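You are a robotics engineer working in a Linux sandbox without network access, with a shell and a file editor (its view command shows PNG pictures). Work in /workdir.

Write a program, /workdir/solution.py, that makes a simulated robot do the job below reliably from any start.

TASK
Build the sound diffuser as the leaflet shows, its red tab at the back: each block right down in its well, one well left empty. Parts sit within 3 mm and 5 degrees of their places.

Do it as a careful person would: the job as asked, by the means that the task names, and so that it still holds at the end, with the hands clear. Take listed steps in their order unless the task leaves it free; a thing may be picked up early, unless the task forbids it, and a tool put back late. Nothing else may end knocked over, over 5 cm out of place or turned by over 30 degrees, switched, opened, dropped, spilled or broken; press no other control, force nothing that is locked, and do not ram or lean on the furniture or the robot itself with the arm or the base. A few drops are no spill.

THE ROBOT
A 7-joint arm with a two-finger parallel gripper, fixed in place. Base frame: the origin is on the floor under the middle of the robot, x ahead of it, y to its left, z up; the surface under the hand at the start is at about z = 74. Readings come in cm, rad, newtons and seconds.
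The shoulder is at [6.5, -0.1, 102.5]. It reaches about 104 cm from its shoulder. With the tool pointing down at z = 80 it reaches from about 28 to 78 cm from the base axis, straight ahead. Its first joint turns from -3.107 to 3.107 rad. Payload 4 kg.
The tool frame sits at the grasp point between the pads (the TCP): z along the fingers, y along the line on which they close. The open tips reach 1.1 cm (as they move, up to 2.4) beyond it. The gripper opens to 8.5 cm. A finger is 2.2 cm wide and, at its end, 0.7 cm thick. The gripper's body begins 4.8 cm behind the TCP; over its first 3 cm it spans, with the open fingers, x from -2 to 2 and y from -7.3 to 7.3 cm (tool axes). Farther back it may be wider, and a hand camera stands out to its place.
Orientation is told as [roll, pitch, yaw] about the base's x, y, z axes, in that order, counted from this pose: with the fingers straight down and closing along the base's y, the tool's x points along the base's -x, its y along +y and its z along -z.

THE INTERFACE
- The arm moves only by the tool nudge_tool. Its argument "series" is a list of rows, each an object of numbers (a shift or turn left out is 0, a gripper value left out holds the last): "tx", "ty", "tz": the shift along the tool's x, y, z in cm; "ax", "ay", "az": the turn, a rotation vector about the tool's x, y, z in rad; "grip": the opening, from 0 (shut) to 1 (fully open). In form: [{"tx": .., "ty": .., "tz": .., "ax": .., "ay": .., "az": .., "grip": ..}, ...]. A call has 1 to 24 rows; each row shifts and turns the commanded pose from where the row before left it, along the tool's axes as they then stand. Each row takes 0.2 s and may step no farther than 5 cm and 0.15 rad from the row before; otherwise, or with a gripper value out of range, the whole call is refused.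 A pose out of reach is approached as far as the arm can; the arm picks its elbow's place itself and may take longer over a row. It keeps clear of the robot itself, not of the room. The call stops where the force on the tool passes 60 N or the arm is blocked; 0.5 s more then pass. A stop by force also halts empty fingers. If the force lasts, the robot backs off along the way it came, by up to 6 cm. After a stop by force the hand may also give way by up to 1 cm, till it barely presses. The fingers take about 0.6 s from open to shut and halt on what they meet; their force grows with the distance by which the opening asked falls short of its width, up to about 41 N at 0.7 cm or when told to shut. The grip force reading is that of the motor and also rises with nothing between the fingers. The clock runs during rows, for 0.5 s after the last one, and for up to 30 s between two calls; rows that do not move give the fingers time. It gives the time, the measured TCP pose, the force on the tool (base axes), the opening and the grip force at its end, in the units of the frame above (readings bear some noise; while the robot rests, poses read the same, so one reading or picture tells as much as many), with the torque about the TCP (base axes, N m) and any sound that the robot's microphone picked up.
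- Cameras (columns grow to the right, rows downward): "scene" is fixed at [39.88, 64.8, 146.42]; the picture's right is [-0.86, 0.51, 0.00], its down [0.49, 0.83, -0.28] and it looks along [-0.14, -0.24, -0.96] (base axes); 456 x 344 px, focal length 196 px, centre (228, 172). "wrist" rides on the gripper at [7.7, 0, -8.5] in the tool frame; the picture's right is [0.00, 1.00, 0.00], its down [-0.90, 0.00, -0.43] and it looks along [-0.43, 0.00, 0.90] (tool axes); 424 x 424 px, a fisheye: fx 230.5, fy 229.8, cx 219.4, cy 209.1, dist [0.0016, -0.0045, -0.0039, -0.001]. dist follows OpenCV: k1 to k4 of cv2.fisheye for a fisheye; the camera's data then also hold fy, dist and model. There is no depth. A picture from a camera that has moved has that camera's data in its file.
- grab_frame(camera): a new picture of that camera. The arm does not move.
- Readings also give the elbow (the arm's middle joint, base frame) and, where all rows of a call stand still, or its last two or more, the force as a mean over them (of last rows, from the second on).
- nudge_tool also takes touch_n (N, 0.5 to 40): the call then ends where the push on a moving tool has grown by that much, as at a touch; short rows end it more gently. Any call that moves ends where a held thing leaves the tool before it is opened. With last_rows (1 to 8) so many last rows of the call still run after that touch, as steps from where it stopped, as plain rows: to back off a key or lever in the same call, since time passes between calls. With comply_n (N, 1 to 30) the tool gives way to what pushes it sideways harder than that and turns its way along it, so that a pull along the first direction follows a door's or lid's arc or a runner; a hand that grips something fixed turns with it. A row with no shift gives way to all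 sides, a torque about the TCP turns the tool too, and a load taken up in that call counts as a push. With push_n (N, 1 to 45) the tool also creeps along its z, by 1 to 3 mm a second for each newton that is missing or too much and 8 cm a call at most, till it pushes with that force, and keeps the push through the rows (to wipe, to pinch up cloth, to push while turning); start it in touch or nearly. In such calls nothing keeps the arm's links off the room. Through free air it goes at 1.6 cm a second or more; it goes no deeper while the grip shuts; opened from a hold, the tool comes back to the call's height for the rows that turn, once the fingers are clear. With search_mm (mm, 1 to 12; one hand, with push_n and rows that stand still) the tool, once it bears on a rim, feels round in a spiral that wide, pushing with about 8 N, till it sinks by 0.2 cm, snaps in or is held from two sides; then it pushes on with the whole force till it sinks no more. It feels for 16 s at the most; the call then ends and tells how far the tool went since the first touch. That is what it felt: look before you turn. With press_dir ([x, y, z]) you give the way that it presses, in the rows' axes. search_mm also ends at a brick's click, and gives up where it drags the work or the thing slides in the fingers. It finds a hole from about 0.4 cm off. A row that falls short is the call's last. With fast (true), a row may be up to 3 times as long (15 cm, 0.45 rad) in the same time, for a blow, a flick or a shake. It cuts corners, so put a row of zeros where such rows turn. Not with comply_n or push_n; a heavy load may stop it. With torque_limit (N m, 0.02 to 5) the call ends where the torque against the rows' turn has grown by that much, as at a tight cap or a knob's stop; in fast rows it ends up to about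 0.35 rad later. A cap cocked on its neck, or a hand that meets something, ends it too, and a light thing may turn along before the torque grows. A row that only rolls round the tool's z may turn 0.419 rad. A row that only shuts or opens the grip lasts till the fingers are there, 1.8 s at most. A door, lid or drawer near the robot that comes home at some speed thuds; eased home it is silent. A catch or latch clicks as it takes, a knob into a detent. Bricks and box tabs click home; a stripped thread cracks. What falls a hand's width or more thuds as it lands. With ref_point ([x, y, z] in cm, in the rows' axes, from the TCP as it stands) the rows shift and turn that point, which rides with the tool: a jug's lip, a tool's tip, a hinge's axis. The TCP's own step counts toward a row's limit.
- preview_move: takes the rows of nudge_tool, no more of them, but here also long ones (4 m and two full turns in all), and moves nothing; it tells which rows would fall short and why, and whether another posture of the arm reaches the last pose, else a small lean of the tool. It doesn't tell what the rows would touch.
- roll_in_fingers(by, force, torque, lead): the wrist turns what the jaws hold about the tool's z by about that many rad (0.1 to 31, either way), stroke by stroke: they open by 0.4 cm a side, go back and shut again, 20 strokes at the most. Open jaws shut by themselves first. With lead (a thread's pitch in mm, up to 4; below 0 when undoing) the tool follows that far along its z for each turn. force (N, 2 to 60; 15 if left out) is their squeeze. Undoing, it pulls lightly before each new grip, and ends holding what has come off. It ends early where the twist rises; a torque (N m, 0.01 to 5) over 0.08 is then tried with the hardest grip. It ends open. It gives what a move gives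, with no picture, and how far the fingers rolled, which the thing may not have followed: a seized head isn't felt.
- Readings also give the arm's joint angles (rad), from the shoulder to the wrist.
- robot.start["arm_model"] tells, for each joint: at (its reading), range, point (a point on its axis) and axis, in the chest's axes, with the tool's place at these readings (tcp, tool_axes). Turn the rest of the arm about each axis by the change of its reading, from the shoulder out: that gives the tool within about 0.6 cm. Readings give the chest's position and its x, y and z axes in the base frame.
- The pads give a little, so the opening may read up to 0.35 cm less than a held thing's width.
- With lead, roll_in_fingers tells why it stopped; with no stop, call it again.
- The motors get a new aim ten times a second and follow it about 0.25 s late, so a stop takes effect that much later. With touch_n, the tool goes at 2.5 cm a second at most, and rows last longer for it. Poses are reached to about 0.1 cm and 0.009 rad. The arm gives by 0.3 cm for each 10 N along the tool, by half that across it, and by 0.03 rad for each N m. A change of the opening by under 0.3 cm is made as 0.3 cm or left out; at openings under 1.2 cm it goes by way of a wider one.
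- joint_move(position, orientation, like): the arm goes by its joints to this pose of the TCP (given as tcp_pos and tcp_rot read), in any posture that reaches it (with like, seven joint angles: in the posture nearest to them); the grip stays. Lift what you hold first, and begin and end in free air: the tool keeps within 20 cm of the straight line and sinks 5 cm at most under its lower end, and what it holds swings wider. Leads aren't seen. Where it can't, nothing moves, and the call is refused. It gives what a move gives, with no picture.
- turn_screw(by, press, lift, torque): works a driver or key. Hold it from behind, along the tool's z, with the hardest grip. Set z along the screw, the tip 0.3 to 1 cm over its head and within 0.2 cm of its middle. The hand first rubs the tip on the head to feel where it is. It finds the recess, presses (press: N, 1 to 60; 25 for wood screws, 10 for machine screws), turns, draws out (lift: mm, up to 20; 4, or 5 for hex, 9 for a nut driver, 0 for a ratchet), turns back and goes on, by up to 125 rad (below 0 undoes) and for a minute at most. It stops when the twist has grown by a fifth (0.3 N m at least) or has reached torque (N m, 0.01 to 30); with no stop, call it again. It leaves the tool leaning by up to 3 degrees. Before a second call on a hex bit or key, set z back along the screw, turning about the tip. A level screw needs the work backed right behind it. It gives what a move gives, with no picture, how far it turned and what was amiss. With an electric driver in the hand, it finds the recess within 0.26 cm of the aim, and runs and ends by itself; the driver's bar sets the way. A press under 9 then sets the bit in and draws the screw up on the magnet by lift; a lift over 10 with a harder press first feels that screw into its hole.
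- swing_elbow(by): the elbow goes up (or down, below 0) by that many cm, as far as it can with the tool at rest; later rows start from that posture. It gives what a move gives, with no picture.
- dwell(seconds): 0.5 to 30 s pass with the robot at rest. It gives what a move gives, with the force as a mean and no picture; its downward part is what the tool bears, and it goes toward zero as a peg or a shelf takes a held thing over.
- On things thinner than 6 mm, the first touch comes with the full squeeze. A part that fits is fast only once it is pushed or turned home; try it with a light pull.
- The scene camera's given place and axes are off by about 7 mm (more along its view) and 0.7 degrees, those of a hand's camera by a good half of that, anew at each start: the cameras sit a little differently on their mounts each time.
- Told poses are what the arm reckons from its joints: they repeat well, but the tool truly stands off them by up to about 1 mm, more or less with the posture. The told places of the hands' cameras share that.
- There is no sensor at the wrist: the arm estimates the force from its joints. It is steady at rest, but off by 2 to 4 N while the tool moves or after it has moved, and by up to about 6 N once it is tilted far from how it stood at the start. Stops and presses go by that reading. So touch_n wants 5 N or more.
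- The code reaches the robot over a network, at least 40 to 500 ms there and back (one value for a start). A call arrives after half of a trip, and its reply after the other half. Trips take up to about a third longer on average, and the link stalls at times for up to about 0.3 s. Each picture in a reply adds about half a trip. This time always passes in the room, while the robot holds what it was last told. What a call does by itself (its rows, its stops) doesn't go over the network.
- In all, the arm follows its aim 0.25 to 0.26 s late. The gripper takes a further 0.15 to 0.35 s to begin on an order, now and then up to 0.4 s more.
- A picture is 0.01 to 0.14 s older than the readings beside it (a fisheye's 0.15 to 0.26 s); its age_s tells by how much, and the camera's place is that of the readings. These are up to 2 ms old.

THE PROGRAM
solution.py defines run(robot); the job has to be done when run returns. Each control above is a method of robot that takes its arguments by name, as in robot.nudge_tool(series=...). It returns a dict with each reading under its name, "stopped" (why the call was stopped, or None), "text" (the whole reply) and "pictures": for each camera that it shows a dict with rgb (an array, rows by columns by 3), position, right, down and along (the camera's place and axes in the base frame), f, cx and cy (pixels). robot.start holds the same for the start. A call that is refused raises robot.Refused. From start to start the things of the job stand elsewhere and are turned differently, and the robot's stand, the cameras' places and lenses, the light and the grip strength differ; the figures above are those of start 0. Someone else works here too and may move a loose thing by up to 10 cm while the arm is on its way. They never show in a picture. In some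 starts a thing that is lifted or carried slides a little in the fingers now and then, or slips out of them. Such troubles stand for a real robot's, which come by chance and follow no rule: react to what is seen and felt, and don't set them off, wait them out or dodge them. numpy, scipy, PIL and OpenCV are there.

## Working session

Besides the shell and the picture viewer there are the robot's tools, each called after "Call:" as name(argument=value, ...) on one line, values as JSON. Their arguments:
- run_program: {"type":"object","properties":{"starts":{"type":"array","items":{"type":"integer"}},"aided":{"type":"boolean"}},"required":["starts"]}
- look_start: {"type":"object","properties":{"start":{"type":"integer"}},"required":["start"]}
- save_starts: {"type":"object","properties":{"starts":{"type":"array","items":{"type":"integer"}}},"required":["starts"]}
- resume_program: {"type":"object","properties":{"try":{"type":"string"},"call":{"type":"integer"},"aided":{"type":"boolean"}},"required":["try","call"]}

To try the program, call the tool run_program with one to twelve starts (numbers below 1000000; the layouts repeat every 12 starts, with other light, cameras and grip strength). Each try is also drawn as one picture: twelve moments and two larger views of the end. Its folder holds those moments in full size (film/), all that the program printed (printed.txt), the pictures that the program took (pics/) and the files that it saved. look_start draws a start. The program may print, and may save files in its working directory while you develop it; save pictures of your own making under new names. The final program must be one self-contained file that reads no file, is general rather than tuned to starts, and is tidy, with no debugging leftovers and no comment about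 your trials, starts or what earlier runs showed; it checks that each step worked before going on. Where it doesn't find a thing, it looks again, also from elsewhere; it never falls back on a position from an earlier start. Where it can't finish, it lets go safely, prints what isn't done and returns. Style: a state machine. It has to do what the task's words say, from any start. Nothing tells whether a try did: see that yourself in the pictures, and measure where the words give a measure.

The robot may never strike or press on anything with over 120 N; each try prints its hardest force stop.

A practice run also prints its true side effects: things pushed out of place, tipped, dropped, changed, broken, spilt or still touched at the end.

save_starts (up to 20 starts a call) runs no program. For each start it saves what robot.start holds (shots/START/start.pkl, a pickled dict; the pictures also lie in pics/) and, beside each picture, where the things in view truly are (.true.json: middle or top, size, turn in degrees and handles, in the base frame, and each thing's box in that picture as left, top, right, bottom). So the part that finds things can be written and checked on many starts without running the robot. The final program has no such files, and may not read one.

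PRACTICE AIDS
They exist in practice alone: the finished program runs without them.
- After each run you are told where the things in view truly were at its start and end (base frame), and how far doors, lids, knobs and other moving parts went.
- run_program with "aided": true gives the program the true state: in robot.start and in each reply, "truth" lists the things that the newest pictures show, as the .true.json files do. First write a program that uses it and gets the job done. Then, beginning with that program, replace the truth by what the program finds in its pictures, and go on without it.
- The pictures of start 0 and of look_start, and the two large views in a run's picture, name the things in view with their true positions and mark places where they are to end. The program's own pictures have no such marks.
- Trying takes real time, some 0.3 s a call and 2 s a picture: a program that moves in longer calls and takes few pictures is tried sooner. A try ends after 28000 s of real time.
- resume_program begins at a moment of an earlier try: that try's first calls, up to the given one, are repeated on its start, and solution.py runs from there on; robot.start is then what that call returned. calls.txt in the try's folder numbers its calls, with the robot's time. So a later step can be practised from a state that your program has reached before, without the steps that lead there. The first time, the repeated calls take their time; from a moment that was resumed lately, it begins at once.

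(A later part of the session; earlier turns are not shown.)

```bash
cd /workdir && ls && wc -l src/*.py
```

```text
__pycache__
build.sh
calib.pkl
dev.py
ev.py
exp1.py
exp2.py
exp3.py
mont.py
old
pics
runs
shots
solution.py
src
start0
summ.py
t1.py
t10.py
t11.py
t12.py
t13.py
t14.py
t15.py
t16.py
t17.py
t18.py
t19.py
t2.py
t20.py
t21.py
t22.py
t23.py
t24.py
t3.py
t4.py
t5.py
t6.py
t7.py
t8.py
t9.py
t_frame.py
v
  187 src/a_base.py
  117 src/b_arm.py
   76 src/c_hand.py
   86 src/d_fit.py
  277 src/e_blocks.py
  117 src/e_hunt.py
   92 src/f_depth.py
   31 src/f_leaflet.py
  238 src/g_plan.py
  423 src/h_job.py
   81 src/x_debug.py
   26 src/x_survey.py
 1751 total
```

```bash
cd /workdir && cat src/a_base.py src/b_arm.py src/c_hand.py
```

```text
"""Builds the sound diffuser: reads the leaflet, then seats the blocks kind by kind, watching and feeling each step."""
from collections import Counter, namedtuple
from functools import lru_cache
from itertools import chain, islice, product
from operator import attrgetter

import cv2
import numpy as np
from scipy import ndimage, optimize
from scipy.spatial.transform import Rotation

# ---------------------------------------------------------------- the parts (cm)
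TABLE = 74.0
SIDE = 3.8                                  # a block's square section
HEIGHTS = {"cream": 3.4, "orange": 5.8, "teal": 8.2, "brown": 10.6}   # in the leaflet's order
PITCH, WALL, RIM, FLOOR = 4.34, 0.3, 2.28, 0.9                        # the frame
HALF = 2 * PITCH + WALL / 2
TAB = (2.4, 3.2)                            # the red tab: half its width, its length
BENCH_AREA = (-34, -48), (24, 48)           # where blocks are looked for, in the frame's axes
GAMMA = 2.2
UP = np.array([0.0, 0.0, 1.0])


# ---------------------------------------------------------------- geometry
def unit(angle):
    return np.array([np.cos(angle), np.sin(angle), 0.0])


def turn(vector):
    return Rotation.from_rotvec(vector).as_matrix()


def turn_between(a, b):
    """The rotation vector, in a's axes, that takes the axes a to the axes b."""
    return Rotation.from_matrix(a.T @ b).as_rotvec()


def wrap(angle, period=2 * np.pi):
    return (angle + period / 2) % period - period / 2


def box_distance(beyond):
    """The distance to a box, from how far a point is beyond its sides along each axis; below zero inside it."""
    return np.linalg.norm(np.maximum(beyond, 0), axis=-1) + np.minimum(beyond.max(-1), 0)


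def tool_axes(heading, lean=0.0):
    """Tool axes with the camera's side toward heading and the fingers leaning toward it."""
    x = unit(heading) * np.cos(lean) + UP * np.sin(lean)
    z = unit(heading) * np.sin(lean) - UP * np.cos(lean)
    return np.column_stack([x, np.cross(z, x), z])


class Pose:
    """A place and three axes (columns)."""

    def __init__(self, p, R):
        self.p, self.R = np.array(p, float), np.array(R, float)

    def __matmul__(self, other):
        return Pose(self.p + self.R @ other.p, self.R @ other.R)

    def inverse(self):
        return Pose(-self.R.T @ self.p, self.R.T)

    def out(self, points):
        return np.asarray(points) @ self.R.T + self.p

    def into(self, points):
        return (np.asarray(points) - self.p) @ self.R

    def shifted(self, shift):
        return Pose(self.p + shift, self.R)

    def nudged(self, six):
        """Shifted and turned along its own axes."""
        return self @ Pose(six[:3], turn(six[3:]))

    def step_to(self, other):
        """The shift and the turn, along its own axes, that take it to the other pose."""
        return np.r_[self.into(other.p), turn_between(self.R, other.R)]

    def near(self, other, distance, angle):
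        step = self.step_to(other)
        return np.linalg.norm(step[:3]) < distance and np.linalg.norm(step[3:]) < angle

    @property
    def heading(self):
        return np.arctan2(self.R[1, 0], self.R[0, 0])


def flat_pose(x, y, z, yaw):
    return Pose([x, y, z], turn(UP * yaw))


# ---------------------------------------------------------------- pictures
class View:
    """A picture with its camera; colours are kept as logarithms, so that light and cast only add."""

    def __init__(self, picture):
        self.rgb = np.asarray(picture["rgb"])[..., :3]
        self.light = (self.rgb.astype(np.float32) / 255) ** GAMMA     # edges are placed truly in linear light
        self.log = np.log(self.rgb.astype(np.float32) + 8)
        axes = np.column_stack([picture[k] for k in ("right", "down", "along")])
        self.told = Pose(picture["position"], Rotation.from_matrix(axes).as_matrix())
        self.pose = self.told
        self.f = np.array([picture["f"], picture.get("fy", picture["f"])])
        self.centre = np.array([picture["cx"], picture["cy"]])
        self.dist = np.asarray(picture["dist"]) if picture.get("model") == "fisheye" else None
        self.open = np.ones(self.rgb.shape[:2], np.float32)     # 1 where the room is seen
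        self.frame = self.table = None                          # the frame's pose and the bench's colour, once known

    def pixels(self, local):
        """Where points given in the camera's axes fall in the picture."""
        if self.dist is None:
            scale = 1 / np.maximum(local[..., 2], 1e-3)
        else:
            r = np.hypot(local[..., 0], local[..., 1]) + 1e-9
            t = np.minimum(np.arctan2(r, local[..., 2]), 1.4)
            k, s = self.dist, t * t
            scale = t * (1 + s * (k[0] + s * (k[1] + s * (k[2] + s * k[3])))) / r
        return local[..., :2] * scale[..., None] * self.f + self.centre

    def project(self, points):
        return self.pixels(self.pose.into(points))

    def sample(self, image, pixels):
        """The image's values at these pixels, 0 outside it."""
        flat = np.asarray(pixels, np.float32).reshape(-1, 2)
        count = len(flat)
        flat = np.vstack([flat, np.zeros((-count % 512 if count else 512, 2), np.float32)])
        values = cv2.remap(image, flat.reshape(-1, 512, 2), None, cv2.INTER_LINEAR)
        return values.reshape(-1, *image.shape[2:])[:count].reshape(pixels.shape[:-1] + image.shape[2:])

    def unwarp(self, points):
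        """The colours at a grid of points, and which of them are in view."""
        pixels = self.project(points)
        return self.sample(self.log, pixels), self.sample(self.open, pixels) > 0.99


def level_grid(low, high, step, z):
    """Points on a level plane; rows go along y, columns along x."""
    x, y = np.meshgrid(np.arange(low[0], high[0], step), np.arange(low[1], high[1], step))
    return np.dstack([x, y, np.full_like(x, z)])


def chroma(log):
    """Red over green and green over blue."""
    return np.stack([log[..., 0] - log[..., 1], log[..., 1] - log[..., 2]], -1)


def tone(log):
    """Brightness and chroma."""
    return np.concatenate([log[..., 1:2], chroma(log)], -1)


# ---------------------------------------------------------------- the frame
# Its pose: the middle of the grid on the table, x toward the red tab.
def frame_template(yaw, step):
    reach = np.arange(-13, 13.01, step / 3)
    x, y = np.meshgrid(reach, reach)
    u, v = x * np.cos(yaw) + y * np.sin(yaw), y * np.cos(yaw) - x * np.sin(yaw)
    image = np.zeros(x.shape + (2,), np.float32)
    wells = (np.maximum(abs(u), abs(v)) < HALF) & (np.minimum(abs(wrap(u, PITCH)), abs(wrap(v, PITCH))) > WALL)
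    image[wells] = -0.17, -0.35
    image[(u > HALF) & (u < HALF + TAB[1]) & (abs(v) < TAB[0])] = 0.8, -0.3
    size = int(26 / step) | 1
    return cv2.resize(image, (size, size), interpolation=cv2.INTER_AREA)


def spot_frame(view, step=0.4):
    """The frame's rough pose in one picture and how well it matches (0 to 1)."""
    grid = level_grid((-40, -110), (110, 110), step, TABLE + RIM - 0.8)
    colours, seen = view.unwarp(grid)
    if seen.sum() < 100:
        return None, 0.0
    image = chroma(colours)
    image[~seen] = np.median(image[seen], 0)
    image += np.random.default_rng(0).normal(0, 0.02, image.shape).astype(np.float32)
    best = (0.0, None)
    for yaw in np.radians(np.arange(0, 360, 6)):
        template = frame_template(yaw, step)
        _, score, _, (col, row) = cv2.minMaxLoc(cv2.matchTemplate(image, template, cv2.TM_CCOEFF_NORMED))
        if score > best[0]:
            x, y, _ = grid[row + len(template) // 2, col + len(template) // 2]
            best = score, flat_pose(x, y, TABLE, yaw)
    return best[1], best[0]


# ---------------------------------------------------------------- the arm
FULL_OPEN = 8.5


def heading_and_lean(R):
    heading = np.arctan2(R[0, 1], -R[1, 1])
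    return heading, np.arctan2(R[:, 2] @ unit(heading), -R[2, 2])


def paced(poses, step):
    """Poses for rows of at most this step along the line through the given ones, eased at both ends."""
    moves = np.array([a.step_to(b) for a, b in zip(poses, poses[1:])])
    sizes = np.maximum(np.linalg.norm(moves[:, :3], axis=1) / step, np.linalg.norm(moves[:, 3:], axis=1) / 0.12)
    marks = np.r_[0, np.cumsum(sizes + 1e-9)]
    rows = np.arange(int(marks[-1]) + 2)
    weights = np.where((rows == 0) | (rows == rows[-1]), 0.5, 1.0)
    places = np.interp(np.cumsum(weights) / weights.sum() * marks[-1], marks, np.arange(len(poses)))
    return [poses[k].nudged(moves[k] * (at - k)) for at, k in zip(places, np.minimum(places, len(moves) - 1).astype(int))]


class Arm:
    """Moves the tool by poses and keeps the newest readings."""

    def __init__(self, robot):
        self.robot = robot
        self.take(robot.start)
        model = robot.start["arm_model"]
        joints = np.array(model["point"]) + robot.start["chest position"]
        self.shoulder = np.array([*joints[0, :2], joints[1, 2]])
        self.upper, self.fore = np.linalg.norm(joints[3] - joints[1]), np.linalg.norm(joints[5] - joints[3])
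        self.hand_length = np.linalg.norm(joints[5] - self.pose.p)
        exact = Pose(self.pose.p, Rotation.from_matrix(np.array(model["tool_axes"]).T).as_matrix())
        self.mount = exact.inverse() @ View(robot.start["pictures"]["wrist"]).told

    def take(self, reply):
        self.reply = reply
        self.pose = Pose(reply["tcp_pos"], Rotation.from_euler("xyz", reply["tcp_rot"]).as_matrix() * [-1, 1, -1])
        self.width = reply["gripper_width"]

    def bearing(self, point):
        return np.arctan2(point[1] - self.shoulder[1], point[0] - self.shoulder[0])

    def swivel(self, pose):
        """How far the camera's side is turned from pointing away from the shoulder."""
        return wrap(heading_and_lean(pose.R)[0] - self.bearing(pose.p))

    def slack(self, pose):
        """How much farther the arm could stretch at this pose."""
        return self.upper + self.fore - np.linalg.norm(pose.p - self.hand_length * pose.R[:, 2] - self.shoulder)

    def wrist_bend(self, pose):
        """The angle between the forearm and the fingers at this pose, with the elbow up."""
        wrist = pose.p - self.hand_length * pose.R[:, 2] - self.shoulder
        far = np.linalg.norm(wrist)
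        corner = np.arccos(np.clip((far ** 2 + self.fore ** 2 - self.upper ** 2) / (2 * far * self.fore), -1, 1))
        slope = np.arcsin(wrist[2] / far) - corner
        forearm = unit(np.arctan2(wrist[1], wrist[0])) * np.cos(slope) + UP * np.sin(slope)
        return np.arccos(np.clip(forearm @ pose.R[:, 2], -1, 1))

    def within_reach(self, pose, slack=1.5):
        """The pose, drawn level toward the shoulder as far as the reach asks."""
        for _ in range(60):
            if self.slack(pose) >= slack:
                break
            pose = pose.shifted(-0.5 * unit(self.bearing(pose.p)))
        return pose

    def line(self, start, goal, count=20):
        """Poses along a straight line; the wrist turns the way that its joint allows."""
        ends = []
        for pose in (start, goal):
            heading, lean = heading_and_lean(pose.R)
            rest = turn_between(tool_axes(heading, lean), pose.R)
            ends.append(np.r_[pose.p, self.bearing(pose.p) + self.swivel(pose), lean, rest])
        return [Pose(s[:3], tool_axes(s[3], s[4]) @ turn(s[5:])) for s in np.linspace(*ends, count)]

    def rows(self, poses):
        steps = [a.step_to(b) for a, b in zip([self.pose, *poses], poses)]
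        return [dict(zip(("tx", "ty", "tz", "ax", "ay", "az"), map(float, step))) for step in steps]

    def can_follow(self, poses):
        return "fall short" not in self.robot.preview_move(series=self.rows(poses))["text"]

    def follow(self, poses, **options):
        """Runs through the poses, one to a row; False if the robot stopped or fell short on the way."""
        for first in range(0, len(poses), 24):
            part = poses[first:first + 24]
            self.take(self.robot.nudge_tool(series=self.rows(part), **options))
            if self.reply["stopped"] or not self.pose.near(part[-1], 0.9, 0.028):
                return False
        return True

    def go(self, goal, step=4.0, **options):
        return self.follow(paced(self.line(self.pose, goal), step) + [goal], **options)

    def rise(self, height):
        if self.pose.p[2] < height - 0.5:
            self.go(self.within_reach(Pose([*self.pose.p[:2], height], self.pose.R), 0.4), 3.0)

    def sink(self, depth, step, touch=8):
        """Goes straight down by this much; False if it met something first."""
        drops = np.linspace(0, depth, int(abs(depth) / step) + 2)[1:]
        return self.follow([self.pose.shifted(-UP * drop) for drop in drops], touch_n=touch)

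    def feel_in(self):
        """Presses down lightly and feels round for the way in; if it finds none, it eases off."""
        self.take(self.robot.nudge_tool(series=[{}] * 3, push_n=12, search_mm=8, press_dir=(-self.pose.R[2]).tolist()))
        if not self.reply["stopped"]:
            self.take(self.robot.nudge_tool(series=[{}] * 6, comply_n=4))

    def grip(self, width):
        self.take(self.robot.nudge_tool(series=[{"grip": float(min(1.0, width / FULL_OPEN))}, {}, {}]))

    def raise_elbow(self):
        self.take(self.robot.swing_elbow(by=15))


# ---------------------------------------------------------------- the hand's shape (tool axes)
def tip_reach(width):
    """How far the fingertips reach beyond the TCP at this opening."""
    return np.sqrt(5.75 ** 2 - (width / 2 - 0.57) ** 2) - 3.3


def slab(half_x, outline):
    """The corners of a (y, z) outline drawn out along x."""
    return np.array([(x, y, z) for x in (-half_x, half_x) for y, z in outline])


def drum(radius, z0, z1):
    return np.array([radius * unit(a) + UP * z for z in (z0, z1) for a in np.arange(12) * np.pi / 6])


def finger_parts(width):
    """Convex pieces of both fingers, each as its corners."""
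    y, z = width / 2, tip_reach(width)
    parts = [slab(1.1, [(y, z), (y + 0.7, z), (y + 0.8, z - 3.75), (y, z - 3.75)]),
             slab(0.8, [(y + 0.7, z - 1.8), (y + 1.3, z - 2.0), (y + 3.1, z - 4.9), (y + 2.6, z - 5.7), (y + 0.3, z - 4.0)]),
             slab(1.95, [(y + 0.4, z - 4.0), (y + 1.2, z - 4.0), (y + 1.2, z - 4.9), (1.9, -8.2), (0.8, -7.4)]),
             slab(1.2, [(y + 2.0, z - 4.9), (y + 3.1, z - 4.9), (6.9, -8.2 + (8.5 - width) * 0.3), (3.0, -9.0), (3.0, -7.7)])]
    return parts + [part * [1, -1, 1] for part in parts]


PALM = [slab(3.0, [(-3.0, -5.9), (3.0, -5.9), (4.2, -9.0), (-4.2, -9.0)]), drum(3.9, -7.5, -14.3)]
WRIST = [drum(4.8, -14.3, -36.0),
         slab(2.0, [(-2.2, -7.5), (2.2, -7.5), (2.2, -14.0), (-2.2, -14.0)]) + [8.0, 0, 0],
         slab(1.5, [(-2.4, -9.0), (2.4, -9.0), (2.4, -14.0), (-2.4, -14.0)]) + [-5.0, 0, 0],
         slab(3.0, [(-4.8, -14.0), (4.8, -14.0), (4.8, -20.0), (-4.8, -20.0)]) + [6.0, 0, 0]]


def skin(corners, spacing):
    """Points all over the surface of a piece whose corners are two like rings."""
    rings, points = corners.reshape(2, -1, 3), []
    count = lambda a, b: int(np.linalg.norm(a - b) / spacing) + 2
    for k in range(rings.shape[1]):
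        a, b = rings[:, k - 1], rings[:, k]
        rims = np.linspace(a, b, count(a[0], b[0]), axis=1)
        points.append(np.linspace(*rims, count(*a)).reshape(-1, 3))
        points += [np.linspace(rim, rim * 0 + ring.mean(0), count(rim[0], ring.mean(0))).reshape(-1, 3)
                   for rim, ring in zip(rims, rings)]
    points = np.vstack(points)
    return np.vstack([corners, points[np.unique(np.round(points / spacing * 1.5), axis=0, return_index=True)[1]]])


@lru_cache(None)
def hand_points(width, shut):
    """Points on the hand at this opening and on its pads when shut that far, and the extra room that each asks for."""
    groups = [(skin(part, 0.6 if k % 4 < 2 else 1.0), 0.0 if k % 4 == 0 else 0.15)
              for k, part in enumerate(finger_parts(width))]
    groups += [(skin(pad, 1.0), 0.0) for pad in finger_parts(shut)[::4]]
    groups += [(skin(part, 1.6), 0.6) for part in PALM + WRIST]
    return np.vstack([p for p, _ in groups]), np.concatenate([np.full(len(p), extra) for p, extra in groups])


def paint(mask, view, pose, corners):
    """Fills in where a convex piece shows, given its corners in the axes that the camera has this pose in."""
    share = np.linspace(0, 1, 5)[:, None, None, None]
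    points = (corners[:, None] * share + corners[None] * (1 - share)).reshape(-1, 3)
    cv2.fillConvexPoly(mask, cv2.convexHull(view.pixels(pose.into(points)).round().astype(np.int32)), 1)


def grown(mask, margin):
    return cv2.dilate(mask, np.ones((2 * margin + 1,) * 2, np.uint8)).astype(np.float32)


def mask_hand(view, mount, width, margin=3):
    """Marks the hand and the dark corners of a wrist picture as not open."""
    rows, cols = np.indices(view.open.shape)
    hidden = (np.hypot(cols - view.centre[0], rows - view.centre[1]) > 1.05 * view.f[0]).astype(np.uint8)
    for corners in finger_parts(width) + PALM[:1]:
        paint(hidden, view, mount, corners)
    view.open = 1.0 - grown(hidden, margin)
```

```bash
cd /workdir && cat src/g_plan.py
```

```text
# ---------------------------------------------------------------- room for the hand
CLEAR = 1.8                                 # a carried block passes this high over things
ABOVE_BLOCKS = 12.5                         # the fingers pass this high, wherever a block may have come to stand
FRAME_BOXES = (HALF, RIM), (HALF + 1.6, 0.9)                    # half width and height: the frame, and its cleats


class Room:
    """Distances to the bench, the frame, given blocks, and other things (each taken as a column)."""

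    CELL, SIZE, HIGH = 0.5, 60.0, 40.0

    def __init__(self, frame, cloud, outline):
        self.frame, self.table = frame, frame.p[2]
        self.heights = np.zeros((int(2 * self.SIZE / self.CELL),) * 2, np.float32)
        np.maximum.at(self.heights, self.cells(cloud), cloud[:, 2])
        free = np.arange(0, self.HIGH, self.CELL) >= self.heights[..., None]
        free[0, 0, 0] = False
        self.field = ndimage.distance_transform_edt(free, self.CELL).astype(np.float32)
        self.inland = ndimage.distance_transform_edt(self.footprint(outline), self.CELL)

    def cells(self, local):
        index = np.clip(np.round((local[..., :2] + self.SIZE) / self.CELL).astype(int), 0, len(self.heights) - 1)
        return index[..., 0], index[..., 1]

    def footprint(self, local):
        corners = cv2.convexHull(np.column_stack(self.cells(local)[::-1]).astype(np.int32))
        return cv2.fillConvexPoly(np.zeros_like(self.heights), corners, 1.0)

    def to_edge(self, points):
        """How far it is to the bench's edge."""
        return self.inland[self.cells(self.frame.into(points))]

    def to_frame(self, points):
        """How far it is to the frame, along the level."""
        return box_distance(abs(self.frame.into(points)[..., :2]) - HALF)

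    def gaps(self, points, blocks):
        """Each point's distance to the nearest thing, as far as it is under 4 cm."""
        local = self.frame.into(points)
        gaps = ndimage.map_coordinates(self.field, (local + [self.SIZE, self.SIZE, 0]).T / self.CELL, order=1, mode="nearest")
        gaps = np.minimum(np.minimum(gaps - 0.4, local[:, 2]), 4.0)
        low = local[:, 2] < RIM + 4
        for half, height in FRAME_BOXES:
            gaps[low] = np.minimum(gaps[low], box_distance(np.c_[abs(local[low, :2]) - half, local[low, 2] - height]))
        x, y, z = points.T
        for block in blocks:
            reach, middle = abs(block.pose.R) @ block.half + 3, block.pose.p
            near = (abs(x - middle[0]) < reach[0]) & (abs(y - middle[1]) < reach[1]) & (z < middle[2] + reach[2])
            if near.any():
                gaps[near] = np.minimum(gaps[near], block.distance(points[near]))
        return gaps

    def hand_gap(self, tool, width, shut, blocks):
        points, extra = hand_points(round(width, 1), round(shut, 1))
        return (self.gaps(tool.out(points), blocks) - extra).min()

    def skyline(self, blocks):
        """The heights of all things over the bench, each made a little wider."""
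        heights = np.maximum(self.heights, self.footprint(FRAME_CORNERS) * RIM)
        for block in blocks:
            heights = np.maximum(heights, self.footprint(self.frame.into(block.corners)) * (block.top - self.table))
        return cv2.dilate(heights, cv2.getStructuringElement(cv2.MORPH_ELLIPSE, (7, 7)))

    def lift(self, skyline, points):
        """How far the points have to rise to be over the skyline."""
        local = self.frame.into(points)
        return (skyline[self.cells(local)] - local[..., 2]).max(-1)

    def spots(self, block, blocks, least_move=0.0, count=5):
        """Free places on the bench for a block, the roomiest and nearest first."""
        points = self.frame.out(level_grid(*BENCH_AREA, 1.0, 0.0)).reshape(-1, 3)
        room = ndimage.distance_transform_edt(self.skyline(blocks) < 0.5, self.CELL)[self.cells(self.frame.into(points))]
        far = np.linalg.norm((points - block.pose.p)[:, :2], axis=1)
        costs = 4 * np.exp(-room / 3) + 4 * np.exp(-self.to_edge(points) / 5) + 0.02 * far + 0.03 * self.to_frame(points)
        costs[(room < 1.8) | (self.to_edge(points) < 5) | (self.to_frame(points) < 5) | (far < least_move)] = np.inf
        spots = []
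        while len(spots) < count and np.isfinite(costs.min()):
            spots.append(points[costs.argmin()])
            costs[np.linalg.norm(points - spots[-1], axis=1) < 6] = np.inf
        return spots


# ---------------------------------------------------------------- choosing grips and ways
Plan = namedtuple("Plan", "cost block grip opening width goal there")
COST = attrgetter("cost")
LIKE_TURNS = [R for R in CUBE_TURNS if abs(R[2, 2]) == 1]       # turns that leave a block as it is
PAD = level_grid((-1.0, -3.6), (1.1, 0.0), 0.25, 0.0).reshape(-1, 3)[:, [0, 2, 1]]
LET_GO = 1.1                                # the fingers open by this much to let a block go
STEEPEST = np.radians(63)


def holds(block):
    """Ways to take a block: what the pads' purchase costs, the tool's pose in the block's axes, and the width."""
    for stance in CUBE_TURNS:
        rising, half = block.pose.R[2] @ stance, block.half @ abs(stance)
        if rising[2] < 0.5 or abs(rising[1]) > 0.72 or half[1] > 3:
            continue
        places = (0.0,) if half[0] < 2.5 else (1.7 - half[0], 0.0, half[0] - 1.7)
        for along, lean, deeper in product(places, np.radians(np.arange(-60, 61, 5)), (1.4, 0.7, 0.35, 0.0, -0.5)):
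            R = tool_axes(0.0, lean)
            tip = Pose([along, 0, half[2] - 1.7] + R[:, 2] * (deeper - 1.1 * abs(np.sin(lean))), R)
            area = np.all(abs(tip.out(PAD)) < half, 1).sum() / 16
            if area > 1.5:
                yield 20 / area ** 2, Pose(0 * UP, stance) @ tip.shifted(-R[:, 2] * tip_reach(2 * half[1])), 2 * half[1]


def way_in(grip):
    """The pose from which the open fingers slide down onto a block, along their pads."""
    back = UP - grip.R[:, 1] * grip.R[2, 1]
    return grip.shifted(3.5 * back / np.linalg.norm(back))


def worry(gap, least):
    """What a tight gap costs a plan."""
    return 6 * np.exp(-gap / 0.25) + 1.2 * np.exp(-gap / 1.2) if gap > least else np.inf


def lean_cost(downward):
    lean = np.arccos(min(1.0, downward))
    return (lean / 0.44) ** 2 if lean < STEEPEST else np.inf


class Planner:
    def __init__(self, arm, room):
        self.arm, self.room = arm, room

    def strain(self, tool):
        """What the arm's posture costs at this pose and above it; infinite where the arm can't."""
        slack, swivel = self.arm.slack(tool.shifted(UP * 4)), abs(self.arm.swivel(tool))
        if min(slack, self.arm.slack(tool)) < 0.6 or swivel > 2.75 or self.arm.wrist_bend(tool) > 1.93:
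            return np.inf
        high = np.exp(-max(0.0, self.arm.slack(tool.shifted(UP * 12))) / 1.5)
        return lean_cost(-tool.R[2, 2]) + 1.5 * np.exp(-slack) + 1.5 * high + 0.06 * swivel ** 3 - 0.5 * tool.R[2, 0]

    def pick(self, block, grip, width, others):
        """What the hand's nearness to things costs at this grip, and the best opening to come down with."""
        poses = [grip] if block.upright else [grip, way_in(grip), way_in(grip).shifted(UP * 3)]
        options = []
        for play in (0.45, 0.7, 1.1):
            points, extra = hand_points(round(width + 2 * play, 1), round(width, 1))
            gap = min(self.room.hand_gap(pose, width + 2 * play, width, others) for pose in poses)
            own = min(block.distance(pose.out(points[extra > 0])).min() for pose in poses)
            options.append((worry(gap, 0.05) + worry(min(play, own + 0.3), 0.4), width + 2 * play))
            if gap <= 0.05:
                break
        return min(options)

    def places(self, plan, goals, others):
        """The plan, finished in each way in which its grip can set the block at one of the goals."""
        hold = plan.block.pose.inverse() @ plan.grip
        for (extra, goal), like in product(goals, LIKE_TURNS):
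            goal = Block(goal.kind, Pose(goal.pose.p, goal.pose.R @ like), goal.well)
            there = goal.pose @ hold
            cost = self.strain(there) if abs(there.R[2, 1]) < 0.1 and there.R[2, 2] < 0 else np.inf
            if np.isfinite(cost):
                cost += 0.5 * worry(self.room.hand_gap(there, plan.width + LET_GO, plan.width, others), 0.1)
            if np.isfinite(cost):
                cost += extra + 0.02 * np.linalg.norm(goal.pose.p - plan.block.pose.p)
                yield plan._replace(cost=plan.cost + cost, goal=goal, there=there)

    def plans(self, errands, blocks, effort=500):
        """Plans for errands (a block, and its goals with their extra costs), the cheapest first."""
        rough = []
        for block, goals in errands:
            others = [other for other in blocks if other is not block]
            goals = [(extra, goal) for extra, goal in goals if is_open(goal, others)]
            if not goals or not is_open(block, others):
                continue
            ups = np.unique(np.round([goal.pose.R[2] @ like for _, goal in goals for like in LIKE_TURNS]), axis=0)
            for cost, hold, width in holds(block):
                least = min((lean_cost(-up @ hold.R[:, 2]) for up in ups if abs(up @ hold.R[:, 1]) < 0.1), default=np.inf)
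                cost += self.strain(block.pose @ hold) if np.isfinite(least) else np.inf
                if np.isfinite(cost):
                    rough.append((cost + least + 1.0, Plan(cost, block, block.pose @ hold, None, width, None, None), goals, others))
        ready = []
        for bound, plan, goals, others in sorted(rough, key=lambda option: option[0]):
            while ready and ready[0].cost <= bound:
                yield ready.pop(0)
            cost, opening = self.pick(plan.block, plan.grip, plan.width, others)
            if np.isfinite(cost) and not (ready and bound + cost - 0.6 > ready[0].cost + 1.0):
                ready = sorted([*ready, *self.places(plan._replace(cost=plan.cost + cost, opening=opening), goals, others)], key=COST)
                effort -= 1
            if effort <= 0:
                break
        yield from ready

    def cleared(self, pose, blocks, least=ABOVE_BLOCKS):
        """The pose, raised till the empty hand is well over everything."""
        points, extra = hand_points(FULL_OPEN, SIDE)
        skyline = np.maximum(self.room.skyline(blocks) + 1.0, least)
        return pose.shifted(UP * max(0.0, self.room.lift(skyline, pose.out(points) - np.outer(extra, UP))))

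    def hover(self, grip, blocks):
        return self.arm.within_reach(self.cleared(way_in(grip), blocks), 0.4)

    def flight(self, start, goal, blocks):
        """The empty hand's way as three legs: up, across over everything, and down."""
        points, _ = hand_points(FULL_OPEN, SIDE)
        skyline, line = np.maximum(self.room.skyline(blocks), ABOVE_BLOCKS), self.arm.line(start, goal)
        height = max(pose.p[2] + max(0.0, self.room.lift(skyline, pose.out(points)) + 2.5) for pose in line)
        across = [self.arm.within_reach(Pose([*pose.p[:2], height], pose.R), 0.4) for pose in line]
        return [start, across[0]], across, [across[-1], goal]

    def haul(self, start, goal, load, width, blocks):
        """A load's way as two legs: up, and across to over the goal, as low and as far from the bench's edge as may be."""
        skyline, line = self.room.skyline(blocks), self.arm.line(start, goal, 30)
        hand, extra = hand_points(round(width, 1), round(width, 1))
        points = np.array([np.vstack([pose.out(hand) + np.outer(0.8 - extra, UP), pose.out(skin(load.corners, 1.0))])
                           for pose in line])
        loads = [load.at(pose @ load.pose) for pose in line]
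        middles, bottoms = np.array([b.pose.p for b in loads]), np.array([b.bottom for b in loads]) - self.room.table
        level, share = np.array([pose.p[2] for pose in line]), np.linspace(0, 1, len(line))
        best = np.inf, None
        for x, y in product(np.arange(-9, 10, 3), repeat=2):
            bow = np.outer(4 * share * (1 - share), [x, y, 0])
            steps = np.linalg.norm(np.gradient((middles + bow)[:, :2], axis=0), axis=1)
            heights = ndimage.maximum_filter1d(level + self.room.lift(skyline, points + bow[:, None]) + CLEAR, 3)
            heights[0] = max(heights[0], level[0])
            heights = np.minimum(np.maximum.accumulate(heights), np.maximum.accumulate(heights[::-1])[::-1])
            run = np.cumsum(steps)
            heights = (heights - abs(run[:, None] - run)).max(1)
            fall = bottoms + heights - level
            harm = 0.1 + 0.02 * fall + 3 * np.exp(-self.room.to_edge(middles + bow) / (1 + 0.6 * fall))
            harm += 0.15 * (self.room.to_frame(middles + bow) < 1)
            risk = harm @ (steps + 0.7 * abs(np.gradient(heights))) + 0.4 * harm[0] * fall[0]
            poses = [Pose([*(pose.p + shift)[:2], height], pose.R) for pose, shift, height in zip(line, bow, heights)]
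            if risk < best[0]:
                best = min(best, (risk + 50 * (min(map(self.arm.slack, poses)) < 0.3), poses), key=lambda way: way[0])
        across = [self.arm.within_reach(pose, 0.2) for pose in best[1]]
        return [start, across[0]], across


def is_open(block, others):
    """Whether nothing is in the block's way straight up."""
    return not any(block.at(block.pose.shifted(UP * rise)).overlaps(other, 0.5)
                   for other in others if other.distance(block.pose.p) < 9 for rise in (0.0, 1.5, 3.5, 6.0))
```

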